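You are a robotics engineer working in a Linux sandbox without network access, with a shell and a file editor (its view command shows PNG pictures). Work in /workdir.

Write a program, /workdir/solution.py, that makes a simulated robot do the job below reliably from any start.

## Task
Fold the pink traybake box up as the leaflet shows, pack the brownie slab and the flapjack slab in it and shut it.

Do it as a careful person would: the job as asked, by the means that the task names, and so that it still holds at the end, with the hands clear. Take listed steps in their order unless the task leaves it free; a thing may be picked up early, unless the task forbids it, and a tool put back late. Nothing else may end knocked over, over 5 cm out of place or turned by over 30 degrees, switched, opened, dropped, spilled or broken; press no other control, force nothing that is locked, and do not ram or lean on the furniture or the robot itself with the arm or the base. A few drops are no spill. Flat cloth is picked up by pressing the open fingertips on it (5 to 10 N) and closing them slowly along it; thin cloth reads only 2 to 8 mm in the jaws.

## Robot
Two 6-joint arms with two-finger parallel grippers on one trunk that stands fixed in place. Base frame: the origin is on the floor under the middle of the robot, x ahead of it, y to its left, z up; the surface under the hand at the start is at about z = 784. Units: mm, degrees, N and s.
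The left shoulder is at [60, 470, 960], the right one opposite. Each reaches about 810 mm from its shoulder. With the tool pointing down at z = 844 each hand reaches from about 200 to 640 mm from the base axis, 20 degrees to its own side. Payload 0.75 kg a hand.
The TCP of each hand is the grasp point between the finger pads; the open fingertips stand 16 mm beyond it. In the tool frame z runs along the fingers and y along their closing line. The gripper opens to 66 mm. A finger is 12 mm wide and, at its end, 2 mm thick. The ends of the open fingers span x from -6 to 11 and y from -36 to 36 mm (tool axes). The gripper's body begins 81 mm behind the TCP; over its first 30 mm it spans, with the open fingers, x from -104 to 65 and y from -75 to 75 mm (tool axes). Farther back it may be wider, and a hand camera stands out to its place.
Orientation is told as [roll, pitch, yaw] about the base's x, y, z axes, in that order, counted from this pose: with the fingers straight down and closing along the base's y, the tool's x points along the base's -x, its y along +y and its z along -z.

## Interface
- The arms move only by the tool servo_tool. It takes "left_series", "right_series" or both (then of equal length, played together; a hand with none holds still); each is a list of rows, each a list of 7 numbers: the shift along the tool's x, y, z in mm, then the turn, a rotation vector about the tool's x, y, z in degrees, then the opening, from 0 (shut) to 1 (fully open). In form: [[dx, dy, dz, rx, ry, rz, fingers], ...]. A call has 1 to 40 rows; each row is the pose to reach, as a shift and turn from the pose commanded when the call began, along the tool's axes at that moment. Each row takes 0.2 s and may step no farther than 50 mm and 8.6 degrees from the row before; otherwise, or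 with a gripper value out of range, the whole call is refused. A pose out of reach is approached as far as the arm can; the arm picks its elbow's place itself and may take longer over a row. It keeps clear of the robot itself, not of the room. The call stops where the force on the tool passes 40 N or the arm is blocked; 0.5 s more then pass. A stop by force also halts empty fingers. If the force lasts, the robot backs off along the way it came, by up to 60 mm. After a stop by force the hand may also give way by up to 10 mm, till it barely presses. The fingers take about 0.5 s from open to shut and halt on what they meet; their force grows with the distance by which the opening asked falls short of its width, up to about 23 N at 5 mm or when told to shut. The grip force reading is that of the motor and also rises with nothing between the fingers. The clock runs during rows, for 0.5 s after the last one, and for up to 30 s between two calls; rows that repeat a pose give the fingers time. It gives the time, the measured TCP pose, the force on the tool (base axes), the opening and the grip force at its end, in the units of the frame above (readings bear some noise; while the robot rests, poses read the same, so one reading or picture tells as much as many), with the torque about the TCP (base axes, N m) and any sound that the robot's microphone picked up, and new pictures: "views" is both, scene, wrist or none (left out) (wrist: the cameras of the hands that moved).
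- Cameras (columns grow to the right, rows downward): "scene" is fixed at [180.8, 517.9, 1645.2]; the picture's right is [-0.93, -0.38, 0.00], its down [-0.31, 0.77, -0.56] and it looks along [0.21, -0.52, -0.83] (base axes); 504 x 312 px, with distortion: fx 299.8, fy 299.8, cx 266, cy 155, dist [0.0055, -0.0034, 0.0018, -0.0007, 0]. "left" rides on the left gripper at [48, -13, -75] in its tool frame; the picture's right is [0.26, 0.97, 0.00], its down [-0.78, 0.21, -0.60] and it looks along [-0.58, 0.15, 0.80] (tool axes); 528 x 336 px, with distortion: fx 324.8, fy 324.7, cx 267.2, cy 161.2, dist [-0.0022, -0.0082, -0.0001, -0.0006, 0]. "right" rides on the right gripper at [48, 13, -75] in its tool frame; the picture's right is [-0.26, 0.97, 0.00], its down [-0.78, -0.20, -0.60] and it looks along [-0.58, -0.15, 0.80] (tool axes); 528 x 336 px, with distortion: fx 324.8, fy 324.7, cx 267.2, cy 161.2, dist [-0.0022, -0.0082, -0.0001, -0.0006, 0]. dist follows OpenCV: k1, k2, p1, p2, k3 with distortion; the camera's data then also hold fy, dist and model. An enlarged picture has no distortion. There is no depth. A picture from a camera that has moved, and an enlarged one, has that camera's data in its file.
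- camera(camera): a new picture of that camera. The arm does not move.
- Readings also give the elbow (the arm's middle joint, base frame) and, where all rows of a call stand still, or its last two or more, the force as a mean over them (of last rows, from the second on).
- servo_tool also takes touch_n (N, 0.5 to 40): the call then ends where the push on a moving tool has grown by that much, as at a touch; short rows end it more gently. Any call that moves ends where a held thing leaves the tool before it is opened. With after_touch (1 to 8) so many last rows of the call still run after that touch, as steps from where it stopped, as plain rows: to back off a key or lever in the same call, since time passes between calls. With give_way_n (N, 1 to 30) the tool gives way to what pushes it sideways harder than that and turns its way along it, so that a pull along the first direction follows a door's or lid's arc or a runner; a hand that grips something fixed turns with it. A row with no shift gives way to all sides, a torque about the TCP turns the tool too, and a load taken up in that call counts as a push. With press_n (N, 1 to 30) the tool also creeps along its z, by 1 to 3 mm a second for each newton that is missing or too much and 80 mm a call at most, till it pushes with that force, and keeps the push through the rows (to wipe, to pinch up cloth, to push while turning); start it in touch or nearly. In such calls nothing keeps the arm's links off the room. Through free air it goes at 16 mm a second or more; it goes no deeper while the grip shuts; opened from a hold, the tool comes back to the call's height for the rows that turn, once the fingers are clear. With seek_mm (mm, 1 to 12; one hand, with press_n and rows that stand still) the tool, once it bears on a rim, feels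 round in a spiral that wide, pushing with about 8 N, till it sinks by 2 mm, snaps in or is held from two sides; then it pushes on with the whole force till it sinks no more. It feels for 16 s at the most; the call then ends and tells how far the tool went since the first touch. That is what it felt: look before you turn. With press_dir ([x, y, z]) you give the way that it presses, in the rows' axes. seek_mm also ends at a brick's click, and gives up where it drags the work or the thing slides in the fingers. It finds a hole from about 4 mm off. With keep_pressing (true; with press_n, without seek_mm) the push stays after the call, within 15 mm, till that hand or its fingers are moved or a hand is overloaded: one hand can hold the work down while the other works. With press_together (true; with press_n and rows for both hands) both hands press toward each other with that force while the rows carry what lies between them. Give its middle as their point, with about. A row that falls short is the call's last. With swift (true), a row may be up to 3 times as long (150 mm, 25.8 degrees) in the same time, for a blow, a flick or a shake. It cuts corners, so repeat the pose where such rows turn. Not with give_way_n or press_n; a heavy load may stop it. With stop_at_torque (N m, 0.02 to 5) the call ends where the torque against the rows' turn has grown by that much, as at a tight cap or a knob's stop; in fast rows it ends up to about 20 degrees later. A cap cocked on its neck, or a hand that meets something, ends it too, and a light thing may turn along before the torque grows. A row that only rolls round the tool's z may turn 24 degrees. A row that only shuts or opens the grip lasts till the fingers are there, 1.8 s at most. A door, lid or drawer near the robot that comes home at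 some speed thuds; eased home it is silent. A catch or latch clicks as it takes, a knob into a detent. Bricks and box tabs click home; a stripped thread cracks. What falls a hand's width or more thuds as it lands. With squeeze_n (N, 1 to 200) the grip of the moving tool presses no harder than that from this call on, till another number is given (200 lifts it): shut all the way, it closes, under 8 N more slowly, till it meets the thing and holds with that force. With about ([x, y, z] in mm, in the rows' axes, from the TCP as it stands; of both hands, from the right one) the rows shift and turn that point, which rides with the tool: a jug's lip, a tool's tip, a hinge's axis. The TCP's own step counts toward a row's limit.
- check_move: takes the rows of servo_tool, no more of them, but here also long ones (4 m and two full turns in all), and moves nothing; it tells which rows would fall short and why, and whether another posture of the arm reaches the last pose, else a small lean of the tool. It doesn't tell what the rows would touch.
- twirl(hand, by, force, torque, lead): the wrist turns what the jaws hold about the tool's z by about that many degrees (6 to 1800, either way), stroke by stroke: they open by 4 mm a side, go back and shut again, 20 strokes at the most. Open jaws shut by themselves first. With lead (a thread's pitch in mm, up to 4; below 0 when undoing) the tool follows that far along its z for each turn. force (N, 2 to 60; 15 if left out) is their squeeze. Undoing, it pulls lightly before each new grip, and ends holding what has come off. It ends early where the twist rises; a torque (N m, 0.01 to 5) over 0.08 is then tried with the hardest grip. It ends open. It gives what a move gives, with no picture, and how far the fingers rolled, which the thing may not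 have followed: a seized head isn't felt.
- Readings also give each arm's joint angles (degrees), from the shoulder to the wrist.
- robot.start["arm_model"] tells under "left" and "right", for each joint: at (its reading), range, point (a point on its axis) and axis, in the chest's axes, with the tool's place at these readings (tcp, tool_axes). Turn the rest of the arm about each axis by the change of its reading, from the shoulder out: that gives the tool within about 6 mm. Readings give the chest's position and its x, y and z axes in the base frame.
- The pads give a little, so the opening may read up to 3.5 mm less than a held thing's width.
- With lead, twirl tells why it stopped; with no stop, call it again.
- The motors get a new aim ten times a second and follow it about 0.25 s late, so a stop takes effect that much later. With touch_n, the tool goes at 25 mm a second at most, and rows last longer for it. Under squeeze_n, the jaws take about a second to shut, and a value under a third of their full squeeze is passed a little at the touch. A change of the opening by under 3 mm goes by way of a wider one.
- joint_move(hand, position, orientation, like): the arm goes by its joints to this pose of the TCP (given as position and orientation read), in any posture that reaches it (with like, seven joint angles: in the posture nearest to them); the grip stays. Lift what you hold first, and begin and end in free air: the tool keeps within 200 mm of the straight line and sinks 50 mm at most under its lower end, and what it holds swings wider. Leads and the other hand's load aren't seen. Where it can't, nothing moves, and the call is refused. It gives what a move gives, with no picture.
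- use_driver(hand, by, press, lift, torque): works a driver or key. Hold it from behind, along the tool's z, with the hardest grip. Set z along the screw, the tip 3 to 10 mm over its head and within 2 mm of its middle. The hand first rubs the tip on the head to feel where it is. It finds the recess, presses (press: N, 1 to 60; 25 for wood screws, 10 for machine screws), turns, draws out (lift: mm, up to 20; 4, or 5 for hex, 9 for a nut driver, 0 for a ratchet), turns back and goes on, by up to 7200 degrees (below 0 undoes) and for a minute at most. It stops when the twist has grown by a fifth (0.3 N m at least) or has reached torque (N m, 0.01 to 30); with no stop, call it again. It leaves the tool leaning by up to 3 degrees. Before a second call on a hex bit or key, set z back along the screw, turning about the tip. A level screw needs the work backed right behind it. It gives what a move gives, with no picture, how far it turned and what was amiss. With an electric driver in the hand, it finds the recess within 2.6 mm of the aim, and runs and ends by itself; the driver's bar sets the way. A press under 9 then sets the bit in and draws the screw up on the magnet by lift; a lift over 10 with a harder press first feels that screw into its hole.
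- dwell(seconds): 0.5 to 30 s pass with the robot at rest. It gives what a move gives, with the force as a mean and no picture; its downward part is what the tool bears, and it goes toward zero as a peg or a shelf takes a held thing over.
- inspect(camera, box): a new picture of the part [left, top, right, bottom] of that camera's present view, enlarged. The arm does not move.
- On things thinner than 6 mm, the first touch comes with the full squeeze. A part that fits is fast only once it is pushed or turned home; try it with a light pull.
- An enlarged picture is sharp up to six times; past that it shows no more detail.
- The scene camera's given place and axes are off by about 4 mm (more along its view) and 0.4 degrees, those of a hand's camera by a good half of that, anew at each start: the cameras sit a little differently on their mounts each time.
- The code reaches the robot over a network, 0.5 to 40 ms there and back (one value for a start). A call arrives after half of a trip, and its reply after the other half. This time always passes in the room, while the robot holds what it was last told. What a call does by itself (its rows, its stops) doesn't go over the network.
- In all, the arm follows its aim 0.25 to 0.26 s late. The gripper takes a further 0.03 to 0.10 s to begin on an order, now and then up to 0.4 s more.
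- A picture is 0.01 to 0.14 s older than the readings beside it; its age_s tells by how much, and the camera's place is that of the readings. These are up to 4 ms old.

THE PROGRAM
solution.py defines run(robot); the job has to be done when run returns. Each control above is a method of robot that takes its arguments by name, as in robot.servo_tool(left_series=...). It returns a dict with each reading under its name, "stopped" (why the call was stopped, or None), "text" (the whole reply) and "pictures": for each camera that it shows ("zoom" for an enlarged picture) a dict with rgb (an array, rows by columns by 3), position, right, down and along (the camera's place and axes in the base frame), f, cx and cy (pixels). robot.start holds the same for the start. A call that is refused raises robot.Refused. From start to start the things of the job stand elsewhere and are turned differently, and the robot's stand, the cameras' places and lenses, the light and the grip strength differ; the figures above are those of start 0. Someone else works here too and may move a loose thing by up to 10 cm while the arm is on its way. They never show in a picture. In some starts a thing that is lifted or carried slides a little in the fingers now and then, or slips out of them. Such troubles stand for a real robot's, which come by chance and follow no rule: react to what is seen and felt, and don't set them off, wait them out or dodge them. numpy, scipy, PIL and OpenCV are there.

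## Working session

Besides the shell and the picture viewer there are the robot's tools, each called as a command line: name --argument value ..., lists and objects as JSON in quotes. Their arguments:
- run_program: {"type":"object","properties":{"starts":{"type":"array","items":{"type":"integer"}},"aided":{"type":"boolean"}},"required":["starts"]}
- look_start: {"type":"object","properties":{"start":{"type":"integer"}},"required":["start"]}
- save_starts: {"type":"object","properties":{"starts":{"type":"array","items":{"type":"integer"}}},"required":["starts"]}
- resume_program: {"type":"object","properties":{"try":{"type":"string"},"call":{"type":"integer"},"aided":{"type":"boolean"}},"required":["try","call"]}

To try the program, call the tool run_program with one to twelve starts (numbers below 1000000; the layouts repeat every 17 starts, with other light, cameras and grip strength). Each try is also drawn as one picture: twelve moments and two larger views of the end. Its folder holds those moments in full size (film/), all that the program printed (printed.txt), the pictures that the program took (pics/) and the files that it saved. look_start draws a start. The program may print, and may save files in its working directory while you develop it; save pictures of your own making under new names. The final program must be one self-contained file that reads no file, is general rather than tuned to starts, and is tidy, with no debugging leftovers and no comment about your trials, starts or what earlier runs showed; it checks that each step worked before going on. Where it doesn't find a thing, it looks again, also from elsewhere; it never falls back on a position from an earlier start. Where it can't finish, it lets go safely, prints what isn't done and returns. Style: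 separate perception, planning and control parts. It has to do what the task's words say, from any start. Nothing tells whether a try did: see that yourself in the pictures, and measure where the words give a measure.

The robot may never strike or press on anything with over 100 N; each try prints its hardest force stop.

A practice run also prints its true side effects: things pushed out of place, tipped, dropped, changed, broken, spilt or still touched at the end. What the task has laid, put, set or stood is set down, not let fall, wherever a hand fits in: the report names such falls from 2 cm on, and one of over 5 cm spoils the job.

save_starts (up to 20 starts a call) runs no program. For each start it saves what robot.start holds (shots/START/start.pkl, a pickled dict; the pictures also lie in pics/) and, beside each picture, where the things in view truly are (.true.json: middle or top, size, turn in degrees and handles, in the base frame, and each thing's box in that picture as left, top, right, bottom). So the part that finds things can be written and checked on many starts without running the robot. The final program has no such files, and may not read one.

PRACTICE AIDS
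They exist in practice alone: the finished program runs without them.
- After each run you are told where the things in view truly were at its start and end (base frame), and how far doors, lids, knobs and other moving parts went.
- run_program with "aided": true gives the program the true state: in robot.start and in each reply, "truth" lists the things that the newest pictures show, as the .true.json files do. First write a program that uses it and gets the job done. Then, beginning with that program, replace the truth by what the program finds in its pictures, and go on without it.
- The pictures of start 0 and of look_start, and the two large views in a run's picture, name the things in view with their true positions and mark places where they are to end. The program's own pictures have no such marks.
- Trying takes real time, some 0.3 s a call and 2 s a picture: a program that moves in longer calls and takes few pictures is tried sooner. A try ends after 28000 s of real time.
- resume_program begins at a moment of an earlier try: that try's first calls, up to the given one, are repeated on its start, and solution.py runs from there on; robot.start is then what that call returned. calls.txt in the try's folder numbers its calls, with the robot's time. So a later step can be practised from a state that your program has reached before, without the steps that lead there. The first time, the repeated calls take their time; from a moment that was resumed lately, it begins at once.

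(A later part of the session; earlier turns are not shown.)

```bash
cd /workdir && cat runs/067_start124/out.txt | tail -60 | cut -c1-220; ls runs/067_start124 runs/067_start124/pics | head -80
```

```text
  87 drag (393 174 -3.2)
  cal 14+10/28 (395 174 -3.2) [ 2.4 -4.6 -0.6]
  cal 19+16/40 (395 174 -3.3) [ 2.5 -5.  -0.6]
== start_creases 228 t355
  243 pinch NS=12
  255 pinch FS=12
  269 pinch IW=10
== fold_sides 269 t462
  289 check_cr NS=88 NFE=-18 NBE=-18
  298 check_cr FS=87 FFE=-12 FBE=-12
== fold_ears 298 t540
  308 check_cr FS=77 FBE=86
  320 check_cr NS=83 NBE=87
  340 check_cr NS=77 NFE=85
  359 check_cr FS=73 FFE=87
== right_sides 359 t689
  376 right_si NS=89 FS=88
== raise_front 376 t716
  390 raise_fr FR=50 IW=12
== lock_front 390 t750
  394 drag (396 81 -2.0) FR=46(+5~3)
  398 hold NS=87(+6~1)
  STOP 402 lock_front/lock_tabs/roll_front ['stopped in row 28 (right hand): the held thing left the tool; the commanded pose is now the measured one']
  STOP 403 lock_front/lock_tabs/roll_front ['stopped in row 1 (right hand): the held thing left the tool; the commanded pose is now the measured one']
  SOUND 408 click, click
  414 look_at_ FR=90 WT=80(-29~4) IW=99(-27~5) NFE=90(-3~0)
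  423 look_at_ WT=94(-50~4) IW=86(-28~5)
== pack 423 t815
  428 pack_sla b (93 -286 -66.5) ERR[80.  31.6  0.  30.9] tilt 0
  430 sight_sl b none
  430 sight_sl b none
Trouble while trying to pack the brownie: the brownie isn't where it was
  441 pack FBE=86
  443 pack_sla b (94 -286 -66.5) ERR[80.  31.6  0.  30.9] tilt 0
  445 sight_sl b none
  445 sight_sl b none
Trouble while trying to pack the brownie: the brownie isn't where it was
  456 pack FBE=86
  458 pack_sla b (94 -286 -66.6) ERR[80.5 31.8  0.  30.8] tilt 0
  460 sight_sl b none
  460 sight_sl b none
Trouble while trying to pack the brownie: the brownie isn't where it was
  471 pack FBE=86
  473 pack_sla b (94 -286 -66.5) ERR[80.  31.6  0.  30.9] tilt 0
  475 sight_sl b none
  475 sight_sl b none
Trouble while trying to pack the brownie: the brownie isn't where it was
  486 pack FBE=86
  488 pack_sla b (93 -286 -66.5) ERR[80.  31.6  0.  30.9] tilt 0
  490 sight_sl b none
  490 sight_sl b none
Trouble while trying to pack the brownie: the brownie isn't where it was
  501 pack FBE=86
  503 pack_sla b (94 -285 -66.5) ERR[80.6 31.8  0.  30.9] tilt 0
  505 sight_sl b none
  505 sight_sl b none
Trouble while trying to pack the brownie: the brownie isn't where it was
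  516 pack FBE=86
EXC Failure("couldn't pack the brownie") [('pack', 1808), ('ensure', 1410)]
  517 peek (396 80 -2.3) 
runs/067_start124:
calls.txt
ckpt.pkl
film
film.png
log.pkl
out.txt
pics
printed.txt
solution.py

runs/067_start124/pics:
000_left.json
000_left.png
000_right.json
000_right.png
000_scene.json
000_scene.png
003_zoom.json
003_zoom.png
010_left.json
010_left.png
013_left.json
013_left.png
017_left.json
017_left.png
026_left.json
026_left.png
031_left.json
031_left.png
035_left.json
035_left.png
037_left.json
037_left.png
042_left.json
042_left.png
057_right.json
057_right.png
062_right.json
062_right.png
065_right.json
065_right.png
070_right.json
070_right.png
074_right.json
074_right.png
080_right.json
080_right.png
083_right.json
083_right.png
086_right.json
086_right.png
090_zoom.json
090_zoom.png
091_zoom.json
091_zoom.png
093_zoom.json
093_zoom.png
096_zoom.json
096_zoom.png
097_left.json
097_left.png
102_zoom.json
102_zoom.png
103_right.json
103_right.png
107_zoom.json
107_zoom.png
108_right.json
108_right.png
115_zoom.json
115_zoom.png
120_left.json
120_left.png
122_left.json
122_left.png
128_left.json
128_left.png
133_left.json
133_left.png
```

```bash
cd /workdir && wc -l src/*.py && cat src/e_job.py
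```

```text
  329 src/a_geometry.py
  415 src/b_perception.py
  399 src/c_planning.py
  240 src/d_control.py
  622 src/e_job.py
 2005 total


class Worker:
    """Looks at the box, and moves the hands about it in its frame."""

    HOLD = 18.0  # force with which a hand holds the box down

    def __init__(self, robot):
        self.rig = Rig(robot)
        self.eyes = Eyes(self.rig)
        self.frame, self.angles = Frame.on_table(0, 0, 0), dict.fromkeys(CREASES, 0.0)
        self.found, self.fixed, self.last_seen = False, {}, {}

    def ensure(self, goal, done, act, enough=None, tries=3):
        """Acts till a goal is reached. After the last try, `enough` tells whether the job can go on all the same."""
        for attempt in range(tries):
            if done():
                return
            try:
                act(attempt)
            except Trouble as trouble:
                print(f"Trouble while trying to {goal}: {trouble}")
                self.back_off()
                if self.found:
                    self.look_again([name for name in CREASES if name in goal or abs(self.angles[name]) > 5])
        if not (enough or done)():
            raise Failure(f"couldn't {goal}")

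    # ---- looking ----

    def sees(self, *changed, guesses=({},)):
        """Tries to find where the box is now, and how far the creases that have been worked on are folded."""
        boxes = [Box(self.frame, {**self.angles, **guess}) for guess in guesses]
        free = [name for name in changed if name not in self.fixed]
        result = follow_likeliest(boxes, self.eyes.all_showing(boxes[0]), free)
        if result:
            self.frame, self.angles = result.box.frame, {**result.box.angles, **self.fixed}
            self.last_seen = dict(self.angles)
        return bool(result)

    def look(self, *changed, guesses=({},)):
        if not self.sees(*changed, guesses=guesses):
            raise Trouble("the box doesn't look as it should")

    def look_whether_folded(self, *changed):
        self.look(*changed, guesses=({}, self.last_seen))

    def look_again(self, changed):
        for y in (40, 150, -50):
            self.hover("left", vantage(y, 250))
            if self.sees(*changed, guesses=({}, self.last_seen)):
                return
        raise Failure("lost sight of the box")

    def look_around(self, find):
        """What `find` makes of the scene camera's picture or, failing that, of pictures taken from elsewhere."""
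        table = table_grid(100.0)[1:-1, 1:-1].reshape(-1, 3)
        found = find(self.eyes.scene(table))
        for x, y in product((300, 440), (-170, -40, -300, 90)):
            if found:
                break
            self.make_way("right", self.frame.into((x, y, 0))[1])
            self.hover("right", Pose(vec(x, y, TABLE_Z + 230), facing(180, 14)).placed(self.frame.inverse()))
            found = find(self.eyes.hand("right")) or find(self.eyes.scene(table))
        return found

    # ---- moving ----

    def pose(self, hand):
        return self.rig.arms[hand].pose.placed(self.frame.inverse())

    def move(self, hand, *path, **options):
        self.rig.move(**{hand: [pose.placed(self.frame) for pose in path]}, **options)

    def move_both(self, left, right, **options):
        self.rig.move(*[[pose.placed(self.frame) for pose in path] for path in (left, right)], **options)

    def rise(self, hand, y_to=None):
        """Takes a hand straight up, high enough to pass over the box."""
        if self.rig.arms[hand].width > self.pose(hand).gap + 3:
            self.rig.release(hand, 20)
        pose = self.pose(hand).pressing(0)
        clear = above(pose, clear_height(self.angles, pose.p[1], pose.p[1] if y_to is None else y_to))
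        if clear.p[2] > pose.p[2] + 3:
            clear = within_reach(hand, clear.placed(self.frame)).placed(self.frame.inverse())
            self.move(hand, pose, pose.toward(clear, 0.1), clear)

    def hover(self, hand, pose):
        """Takes a hand over the box to a pose, or to right above it if it is low."""
        self.rise(hand, pose.p[1])
        clear = above(pose, clear_height(self.angles, self.pose(hand).p[1], pose.p[1]))
        self.rig.swing(**{hand: pose.at_height(max(pose.p[2], clear.p[2])).placed(self.frame)})

    def approach(self, hand, pose):
        """Hovers over a pose, and makes sure that the box is still where it was."""
        self.hover(hand, pose)
        before = self.frame
        self.look()
        if off_place(self.frame, before) > 1.5:
            raise Trouble("the box has been moved")

    def make_way(self, hand, y):
        """Takes the other hand aside if it is near where this one is to go."""
        if (self.pose(OTHER[hand]).p[1] - y) * MIRROR[hand] < 150:
            self.hover(OTHER[hand], vantage(y + 170 * MIRROR[hand]))

    def park(self, *hands):
        for hand in hands:
            if np.linalg.norm(self.rig.arms[hand].pose.p - parked(hand).p) > 30:
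                self.hover(hand, parked(hand).placed(self.frame.inverse()))

    def back_off(self):
        """Lets go, draws both hands back along their fingers and parks them."""
        for hand, step in product(HANDS, (self.draw_back, self.park)):
            try:
                step(hand)
            except Trouble as trouble:
                print(f"Trouble while taking the {hand} hand away: {trouble}")

    def draw_back(self, hand):
        if self.pose(hand).p[2] < 200:
            self.rig.release(hand, 12)
            pose = self.rig.arms[hand].pose.pressing(0).shifted(z=4)
            self.rig.move(**{hand: [pose, within_reach(hand, pose.shifted(*(-50 * pose.R[:, 2])))]})

    def holds(self, hand, pose):
        now = self.pose(hand)
        return now.force[2] < -3 and np.linalg.norm(now.p - pose.p) < 15

    def hold(self, hand, pose, force=HOLD):
        """Holds the box down with shut fingertips."""
        if not self.holds(hand, pose):
            self.make_way(hand, pose.p[1])
            self.approach(hand, pose.opened(OPEN))
            shut = self.pose(hand).opened(0)
            self.move(hand, shut, shut, shut, pose.shifted(z=14), pose.shifted(z=5), pose, pose.pressing(force))

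    def grip_wall(self):
        """The right hand holds the box by its locked front wall."""
        if not self.holds("right", WALL_GRIP):
            self.make_way("right", WALL_GRIP.p[1] + 40)
            self.approach("right", WALL_GRIP.opened(30))
            self.move("right", WALL_GRIP.opened(30).at_height(70), WALL_GRIP.opened(30))
            self.move("right", WALL_GRIP, WALL_GRIP, WALL_GRIP.pressing(5))
            if not 5 < self.rig.arms["right"].width < 14:
                raise Trouble("the front wall isn't in the jaws")

    def stroke(self, hand, stroke, seconds):
        """Folds a panel, holds it so for the crease to set, and lets it come back."""
        self.hover(hand, stroke.entry[0])
        if len(stroke.entry) > 1:
            self.move(hand, stroke.entry[0].shifted(z=22), stroke.entry[0].shifted(z=10))
            self.move(hand, *stroke.entry, *stroke.path[:2], step=4)
            self.move(hand, *stroke.path[2:], step=15)
        else:
            self.move(hand, *stroke.entry, *stroke.path, step=15)
        self.rig.wait(seconds)
        self.move(hand, *stroke.back)


class Job(Worker):
    """The steps of the job, each with its check."""

    DRAG = 12.0  # force with which fingertips bear on the box to drag it
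    GENTLE = 3.5  # squeeze that holds a slab without denting it

    def __init__(self, robot):
        super().__init__(robot)
        self.views, self.blanks, self.slabs = [], [], {}
        self.place = None

    @property
    def locked(self):
        return "inner wall" in self.fixed

    # ---- finding the blank, and calibrating on it ----

    def survey(self):
        for hand in HANDS:
            self.rig.jump(hand, parked(hand))
        self.ensure("calibrate the arms", lambda: self.agreeing_views() >= 5, self.study_blank)
        picture = self.eyes.scene(table_grid(100.0)[1:-1, 1:6].reshape(-1, 3))
        self.slabs = {name: slab for name in SLABS if (slab := find_slab(picture, name))}

    def square_up(self):
        self.bring_to(work_place((185, 215), 201, self.slabs.values()))
        self.ensure("calibrate the arms", lambda: self.agreeing_views() >= 11, self.study_blank)

    def agreeing_views(self):
        return min(sum(view.hand == hand for view in self.views) for hand in HANDS)

    def find_blank(self):
        blank = self.look_around(lambda picture: find_blank([picture]))
        if not blank:
            raise Failure("couldn't find the flat box")
        self.frame, self.found = blank.frame, True
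        return Box(self.frame, dict.fromkeys(CREASES, 0.0))

    def study_blank(self, _):
        """Both hands view the blank from several sides. That calibrates the arms, and then the scene camera."""
        self.park(*HANDS)
        blank, views = self.find_blank(), list(self.views)
        for hand, arm in self.rig.arms.items():
            self.park(OTHER[hand])
            used = [arm.joints] + [view.joints for view in views if view.hand == hand]
            for pose in viewpoints(arm.model, blank.frame, 8, used):
                with suppress(Trouble):
                    self.rig.swing(**{hand: pose})
                    views.append(View(hand, arm.joints, self.eyes.hand(hand, (10, 3)), len(self.blanks)))
        self.park(*HANDS)
        if off_place(self.find_blank().frame, blank.frame) > 0.4:
            raise Trouble("the box has been moved")
        models = {hand: arm.model for hand, arm in self.rig.arms.items()}
        models, self.blanks, self.views = calibrate(views, self.blanks + [blank], models)
        for hand, arm in self.rig.arms.items():
            arm.model = models[hand]
            arm.restart(arm.pose.gap)
        self.frame = self.blanks[-1].frame
        picture = self.eyes.scene(self.frame.out(box_corners({})))
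        picture.frame, picture.doubt = self.eyes.given_scene_frame, (6, 0.4)
        if locate_camera(picture, self.blanks[-1], 36) is not None:
            self.eyes.cameras["scene"].frame = picture.frame

    # ---- moving the box to where both hands reach it ----

    def bring_to(self, place, slack=1.0):
        self.place = place
        self.ensure("bring the box within reach", lambda: off_place(self.frame, place) < slack, self.drag,
                    enough=lambda: off_place(self.frame, place) < 3, tries=3)

    def keep_in_place(self):
        self.bring_to(self.place, 2.2)

    def drag(self, _):
        if self.locked and ease("right", WALL_GRIP.placed(self.frame)) > 3:
            self.grip_wall()
            paths = {"right": [self.pose("right").placed(frame) for frame in glide(self.frame, self.place, 6)]}
        else:
            spots = {"left": (0, 170), "right": (0, -120)}
            if self.angles["front wall"] > 15 or drag_path("right", spots["right"], [self.frame])[0].R[2, 2] > -cos(56):
                spots = {"left": (0, 170 if self.locked else 20)}
                self.park("right")
            for hand, spot in spots.items():
                self.hold(hand, drag_path(hand, spot, [self.frame])[0].placed(self.frame.inverse()), self.DRAG)
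            frames = glide(self.frame, self.place, 6)
            paths = {hand: [pose.pressing(self.DRAG) for pose in drag_path(hand, self.pose(hand).p[:2], frames)] for hand in spots}
        for hand, path in paths.items():
            pull = TABLE_FRICTION * -path[0].force[2] * units(path[-1].p - path[0].p)
            paths[hand] = [pose._replace(force=pose.force + pull) for pose in path] + path[-1:]
        self.rig.move(**paths, step=12, spin=3)
        self.frame = self.place
        self.look()

    # ---- folding ----

    def pinch(self, name, attempt):
        """Starts the crease of a flat panel, so that its edge stays off the table."""
        plan, press = Pinch(name), (22, 19, 24)[attempt]
        down = plan.pose()
        self.keep_in_place()
        self.park("right")
        self.approach("left", down)
        self.move("left", down.shifted(z=18), down.shifted(z=10))
        self.move("left", down.shifted(z=3), down, *[down.pressing(press * t) for t in (0.5, 0.7, 0.85, 1)], step=5)
        self.move("left", *[pose.pressing(press) for pose in plan.closing()], squeeze_n=9)
        self.move("left", *[pose.pressing(press) for pose in plan.rolling(self.rig.arms["left"].width)])
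        self.rig.wait(3)
        loose = self.pose("left").opened(min(self.rig.arms["left"].width + 6, OPEN))
        self.move("left", loose.pressing(press - 6), loose.pressing(0))
        self.move("left", *[loose.pressing(0).shifted(z=z) for z in (4, 16)], down.shifted(z=70), squeeze_n=200)
        self.angles[name] = 11.0
        self.look(name)

    def start_crease(self, name):
        self.ensure(f"lift the {name} off the table", lambda: slope(name, self.angles) > 4.5,
                    lambda attempt: self.pinch(name, attempt), enough=lambda: True)

    def fold(self, name, plan, hold, to, seconds, good):
        """Folds a panel so far beyond its place that it springs back to there."""
        def act(attempt):
            if name in EDGES:
                self.start_crease(name)
            self.keep_in_place()
            self.hold("right", hold)
            self.stroke("left", plan(name, self.angles, to + 4 * attempt), seconds + 4 * attempt)
            self.angles[name] = rest_angle(to - 6)
            self.check_crease(name)

        self.ensure(f"fold the {name}", lambda: self.angles[name] > good, act, enough=lambda: self.angles[name] > good - 12)

    def check_crease(self, name):
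        if name in EDGES:
            ears = [ear for ear in CREASES if PANELS[ear].parent == name]
            self.angles.update(dict.fromkeys(ears, -17.0))  # overfolding a side bends its ears back
            self.rise("left")
            self.look_whether_folded(name, *ears)
        else:
            self.hover("left", vantage(0.7 * PANELS[name].hinge[1] + 20))
            self.look_whether_folded(PANELS[name].parent, name)

    def start_creases(self):
        for name in ("near side", "far side", "inner wall"):
            self.start_crease(name)

    def fold_sides(self):
        for side in SIDES:
            self.fold(f"{side} side", side_fold, HOLD_BASE, 151, 12, good=86)

    def fold_ears(self):
        for side in ("far", "near"):
            self.fold(f"{side} back ear", ear_fold, HOLD_BASE, 162, 9, good=83)
        for side in SIDES:
            self.fold(f"{side} front ear", ear_fold, HOLD_FRONT_WALL[side], 160, 8, good=76)

    def right_sides(self):
        names = ("far side", "near side")

        def act(_):
            self.keep_in_place()
            self.hold("right", HOLD_FRONT_WALL["far"])
            for name in names:
                self.stroke("left", side_nudge(name), 0.5)
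                self.angles[name] = 89.0
            self.hover("left", vantage(0))
            self.look(*names)

        self.angles.update({name: min(self.angles[name], 85) for name in names})
        self.ensure("set the sides upright", lambda: min(map(self.angles.get, names)) > 86, act,
                    enough=lambda: min(map(self.angles.get, names)) > 78, tries=2)

    def raise_front(self):
        def act(_):
            self.start_crease("inner wall")
            self.keep_in_place()
            self.hold("left", HOLD_TRAY)
            self.stroke("right", front_raise(self.angles), 8)
            self.angles.update(zip(FRONT, (50, 1, 12)))
            self.look_whether_folded(*FRONT)

        self.ensure("raise the front wall", lambda: self.angles["front wall"] > 35, act)

    def lock_front(self):
        self.bring_to(work_place((70, 115), 112, self.slabs.values()))
        self.ensure("lock the inner wall's tabs", lambda: self.locked, self.lock_tabs, tries=5)

    def front_stands(self):
        return self.angles["front wall"] > 83

    def lock_tabs(self, _):
        self.keep_in_place()
        self.rig.clicked &= self.front_stands()
        if not self.rig.clicked:
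            self.roll_front()
            self.close_wall()
            self.start_tabs()
            self.look_at_front()
        if self.front_stands():
            self.press_tabs_home()
            self.look_at_front()
        if self.front_stands() and self.rig.clicked:
            self.fixed = LOCKED

    def roll_front(self):
        """The right hand rolls the inner wall over the ears, and ends astride the front wall."""
        self.hold("left", HOLD_BACK_WALL)
        astride = wall_squeeze(-2, 22).shifted(y=4)
        if self.front_stands():
            self.hover("right", wall_squeeze(-2, 34))
            self.move("right", wall_squeeze(-2, 34), astride, step=15)
        else:
            start, *path = front_roll(self.angles)
            self.hover("right", start.shifted(y=-25))
            self.move("right", start.shifted(y=-20), start)
            self.move("right", *path, astride, step=10)
        self.angles.update(SPRUNG_OPEN)

    def close_wall(self):
        """The jaws rock the inner wall till its tabs have slid over the base to their slots."""
        for _ in range(5):
            self.move("right", wall_squeeze(-4, 12), wall_squeeze(-14), wall_squeeze(-14), wall_squeeze(-2))
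            if self.rig.arms["right"].width < 10.3:
                return
            self.move("right", *[wall_squeeze(0, 17)] * 2)
        raise Trouble("the inner wall doesn't come close to the front wall")

    def start_tabs(self):
        """The jaws pry the tabs down into their slots; if these don't click, the left hand helps."""
        for helped in (False, False, True, True):
            if not self.rig.clicked:
                self.move("right", *[wall_squeeze(-5, 14).shifted(y=2)] * 2)
                self.move("right", *[wall_squeeze(-5)] * 3)
                if helped:
                    self.press_edge()
                self.move("right", *[wall_squeeze(lean).pressing(22) for lean in (-5, -2, 1, 4, 7)])
                if helped:
                    self.move("left", EDGE_PRESS, EDGE_PRESS.shifted(z=12), EDGE_PRESS.shifted(y=70, z=40))
        self.move("right", self.pose("right").opened(16).shifted(y=3).pressing(8), *[wall_squeeze(0, OPEN)] * 3)

    def press_edge(self):
        aside = EDGE_PRESS.shifted(y=70, z=40)
        self.hover("left", aside)
        self.move("left", aside, EDGE_PRESS.shifted(z=14))
        self.move("left", EDGE_PRESS.shifted(z=6), *[EDGE_PRESS._replace(force=t * vec(-3, -5, -20)) for t in (0, 0.3, 0.6, 0.85, 1)])

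    def press_tabs_home(self):
        self.hold("left", HOLD_BACK_WALL)
        self.hover("right", TOP_PRESS)
        self.move("right", TOP_PRESS.shifted(z=5), *[TOP_PRESS.pressing(newtons) for newtons in (0, 7, 14, 18, 21, 23, 25)])
        self.rig.wait(2)
        self.move("right", TOP_PRESS.shifted(z=12), TOP_PRESS.shifted(y=-45, z=60).opened(OPEN))

    def look_at_front(self):
        self.make_way("right", -50)
        self.hover("right", vantage(-90))
        self.look(*FRONT, guesses=(SPRUNG_OPEN, LOCKED))
        if self.front_stands():
            self.angles.update(LOCKED)

    # ---- packing ----

    def pack(self):
        for name, farthest in zip(SLABS, (115, 85)):
            waiting = [slab for other, slab in self.slabs.items() if not self.packed(other)]
            self.place = work_place((70, farthest), 112, waiting)
            self.ensure(f"pack the {name}", lambda: self.packed(name), lambda _: self.pack_slab(name), tries=6)

    def packed(self, name):
        return name in self.slabs and in_berth(name, self.frame.inverse().times(self.slabs[name]))

    def sight_slab(self, name, expected):
        """Where the right hand's camera shows a lying slab; it should be near where it is expected."""
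        picture = self.eyes.hand("right")
        slab = fit_slab(picture, name, expected, 0.45) or find_slab(picture, name)
        if not slab:
            raise Trouble(f"the {name} isn't where it was")
        height = TABLE_Z + CARD * in_tray(self.frame, slab)
        return Frame(vec(*slab.p[:2], height), about_z(expected.yaw + wrap(slab.yaw - expected.yaw, 180)))

    def sight_from_above(self, name, expected, grip):
        self.hover("right", sighting(grip).placed(self.frame.inverse().times(expected)))
        return self.sight_slab(name, expected)

    def pack_slab(self, name):
        self.slabs.pop(name, None)
        self.bring_to(self.place, 1.4)
        self.make_way("right", 50)
        slab = self.look_around(lambda picture: find_slab(picture, name))
        if not slab:
            raise Trouble(f"the {name} isn't to be seen")
        for _ in range(3):
            carry = slab_carry(slab, self.frame.times(BERTH[name]))
            to_box = carry.margin > 4 or in_tray(self.frame, slab)
            if not to_box:
                carry = slab_fetch(slab, self.frame, self.slabs.values())
            slab = self.sight_from_above(name, carry.frames[0], carry.grip)
            if off_place(slab, carry.frames[0]) < 1.5:
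                grip = self.pick_up(name, slab, carry.grip)
                self.set_down(name, grip, None if to_box else carry.frames[-1])
                return

    def pick_up(self, name, slab, grip):
        """Takes a slab in the right hand; gives the hand's pose in the slab's frame."""
        wide, gap = grip.opened(SLAB[0] + 8 if in_tray(self.frame, slab) else OPEN), SLAB[0] - 13
        self.rig.move(right=[wide.shifted(z=z).placed(slab) for z in (40, 26, 26)])
        seen = self.sight_slab(name, slab)
        if off_place(seen, slab) > 1.5:
            raise Trouble(f"the {name} has been moved")
        self.rig.move(right=[wide.shifted(z=z).placed(seen) for z in (22, 0)], step=12)
        self.rig.grasp("right", gap, self.GENTLE)
        self.check_grip(name)
        return Pose(seen.into(self.rig.arms["right"].tips.p) * (0, 1, 1), grip.R, gap)

    def check_grip(self, name):
        arm = self.rig.arms["right"]
        self.rig.carrying = arm.pose.gap + 3 < arm.width < SLAB[0] + 4
        if not self.rig.carrying:
            raise Trouble(f"the {name} isn't in the jaws")

    def held_at(self, grip):
        return self.rig.arms["right"].tips.times(Frame(grip.p, grip.R).inverse())

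    def set_down(self, name, grip, place):
        """Takes the held slab to a place on the table or, with none given, to its berth; failing that, back."""
        start = self.held_at(grip)
        self.look()
        place = place or self.frame.times(BERTH[name])
        for goal in (place, place, Frame(start.p, about_z(start.yaw))):
            try:
                self.carry(name, grip, goal)
                break
            except Trouble as trouble:
                print(f"Trouble while carrying the {name}: {trouble}")
                self.rig.wait(1.5)
                self.check_grip(name)
        self.rig.release("right", SLAB[0] + 5 - self.rig.arms["right"].width)
        self.slabs[name] = self.sight_from_above(name, goal, grip)
        self.look()

    def carry(self, name, grip, place):
        """Carries the held slab, no higher than need be, looks whether it has slid in the jaws, and lowers it."""
        frames = slab_way(self.held_at(grip), place, self.frame)
        self.rig.move(right=[grip.placed(frame) for frame in frames])
        self.rig.settle("right")
        self.check_grip(name)
        held = self.held_at(grip)
        seen = fit_slab(self.eyes.hand("right"), name, held, 0.3)
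        if seen and abs(slid := held.into(seen.p)[1]) > 3:
            grip = grip.shifted(y=-slid)
        self.rig.move(right=[grip.shifted(z=z).placed(place) for z in (frames[-1].p[2] - place.p[2], 24)], step=15)
        self.rig.settle("right")
        self.rig.move(right=[grip.pressing(2.5).placed(place)], step=8)

    # ---- shutting ----

    def fold_lid_panels(self):
        self.bring_to(Frame.on_table(405, -35, 0))
        for name in ("near wing", "far wing", "flap"):
            self.start_crease(name)
        for side in SIDES:
            self.fold(f"{side} wing", wing_fold, HOLD_LID, 160, 10, good=87)
        self.fold("flap", flap_fold, HOLD_LID, 110, 8, good=52)

    def raise_back(self):
        ears = [f"{side} back ear" for side in SIDES]

        def act(attempt):
            self.keep_in_place()
            self.grip_wall()
            if self.angles["back wall"] < 15:
                self.hover("left", vantage(110))
                self.look(*ears)
                for name in ears:
                    if self.angles[name] < 83 or attempt:
                        self.stroke("left", ear_nudge(name), 0.5)
            if slope("lid", self.angles) < 4:
                self.lift_lid()
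            self.stroke("left", back_raise(self.angles), 10)
            self.angles.update(zip(BACK, (42, 9)))
            self.look_whether_folded(*BACK)

        self.ensure("raise the back wall and lid", lambda: self.angles["back wall"] > 33, act)

    def lift_lid(self):
        """Lifts the lid by its flap, so that its edge stays off the table."""
        path = flap_lift(self.angles)
        start = path[0].opened(40)
        self.hover("left", start.shifted(*(-40 * start.R[:, 2])))
        self.move("left", start.shifted(*(-40 * start.R[:, 2])), start, step=15)
        self.move("left", path[0], path[0])
        self.move("left", *path, step=15)
        self.rig.wait(3)
        self.move("left", *[path[-1].opened(OPEN)] * 3)
        self.angles["lid"] = 8.0
        self.look(*BACK)

    def is_shut(self):
        return slope("lid", self.angles) > 173 and self.angles["back wall"] > 80 and self.angles["flap"] > 40

    def shut(self):
        def act(_):
            self.keep_in_place()
            self.lower_lid()
            self.tuck_flap()
            self.press_lid()

        self.ensure("shut the lid", self.is_shut, act)

    def lower_lid(self):
        brace = front_brace()
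        self.rise("right")
        self.rig.swing(right=brace.shifted(y=-25, z=35).placed(self.frame))
        self.move("right", brace.shifted(y=-8))
        start = {"back wall": np.clip(self.angles["back wall"] - 4, 38, 86), "lid": self.angles["lid"]}
        stages = blend(start, {"back wall": 90, "lid": max(20, start["lid"])}, {"lid": 60}, step=8)
        path = [lid_hold(stage["lid"], stage["back wall"]) for stage in stages]
        self.hover("left", path[0].shifted(y=150, z=100))
        self.move("left", path[0].shifted(y=130, z=100), path[0].shifted(y=60, z=25), path[0])
        self.move_both(path, [front_brace(max(0, -pose.force[1] - 1)) for pose in path], step=8)
        self.move("right", brace.shifted(y=-12))
        self.angles.update(stages[-1])
        self.sees("lid", "flap")

    def tuck_flap(self):
        lid, flap = slope("lid", self.angles) - 90, self.angles["flap"]
        start = flap_tuck(lid, flap - 22, 0)
        self.move("right", front_brace().shifted(y=-35), start.shifted(y=-40), start)
        steps = np.linspace(0, 1, 7)
        self.move_both([lid_hold(60, brace=3.5 * t) for t in steps],
                       [flap_tuck(lid + t * (62 - lid), flap + t * (110 - flap), 4.5 * t) for t in steps], step=5)
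        self.move_both([lid_hold(a, brace=3.5) for a in (65, 70, 75)], [flap_tuck(a, 110, 4.5) for a in (65, 70, 75)], step=5)
        self.move_both([lid_hold(76)] * 2, [flap_tuck(75, 100, 0), flap_tuck(75, 100, 0).shifted(y=-25, z=12)], step=8)

    def press_lid(self):
        self.move("left", *[lid_hold(a) for a in (80, 85, 90)], lid_hold(90).pressing(6), step=5)
        self.rig.wait(8)
        self.move("left", lid_hold(90).pressing(0), lid_hold(90).pressing(0).shifted(y=6, z=15), step=4)
        self.angles.update(dict.fromkeys(BACK, 90.0))
        self.move("left", self.pose("left").shifted(y=90, z=130))
        self.park("right")
        self.hover("left", vantage(0, 250))
        self.rig.wait(5)
        self.look(*BACK)


def run(robot):
    job = Job(robot)
    stages = [
        ("the box isn't folded up", (job.survey, job.square_up, job.start_creases, job.fold_sides, job.fold_ears,
                                     job.right_sides, job.raise_front, job.lock_front)),
        ("the slabs aren't both packed", (job.pack,)),
        ("the lid isn't shut", (job.fold_lid_panels, job.raise_back, job.shut)),
    ]
    try:
        while stages:
            for step in stages[0][1]:
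                step()
            del stages[0]
        print("The box is folded, packed and shut.")
    except (Failure, Trouble) as failure:
        print(f"Not done ({failure}): {', '.join(undone for undone, _ in stages)}.")
    finally:
        job.back_off()
```

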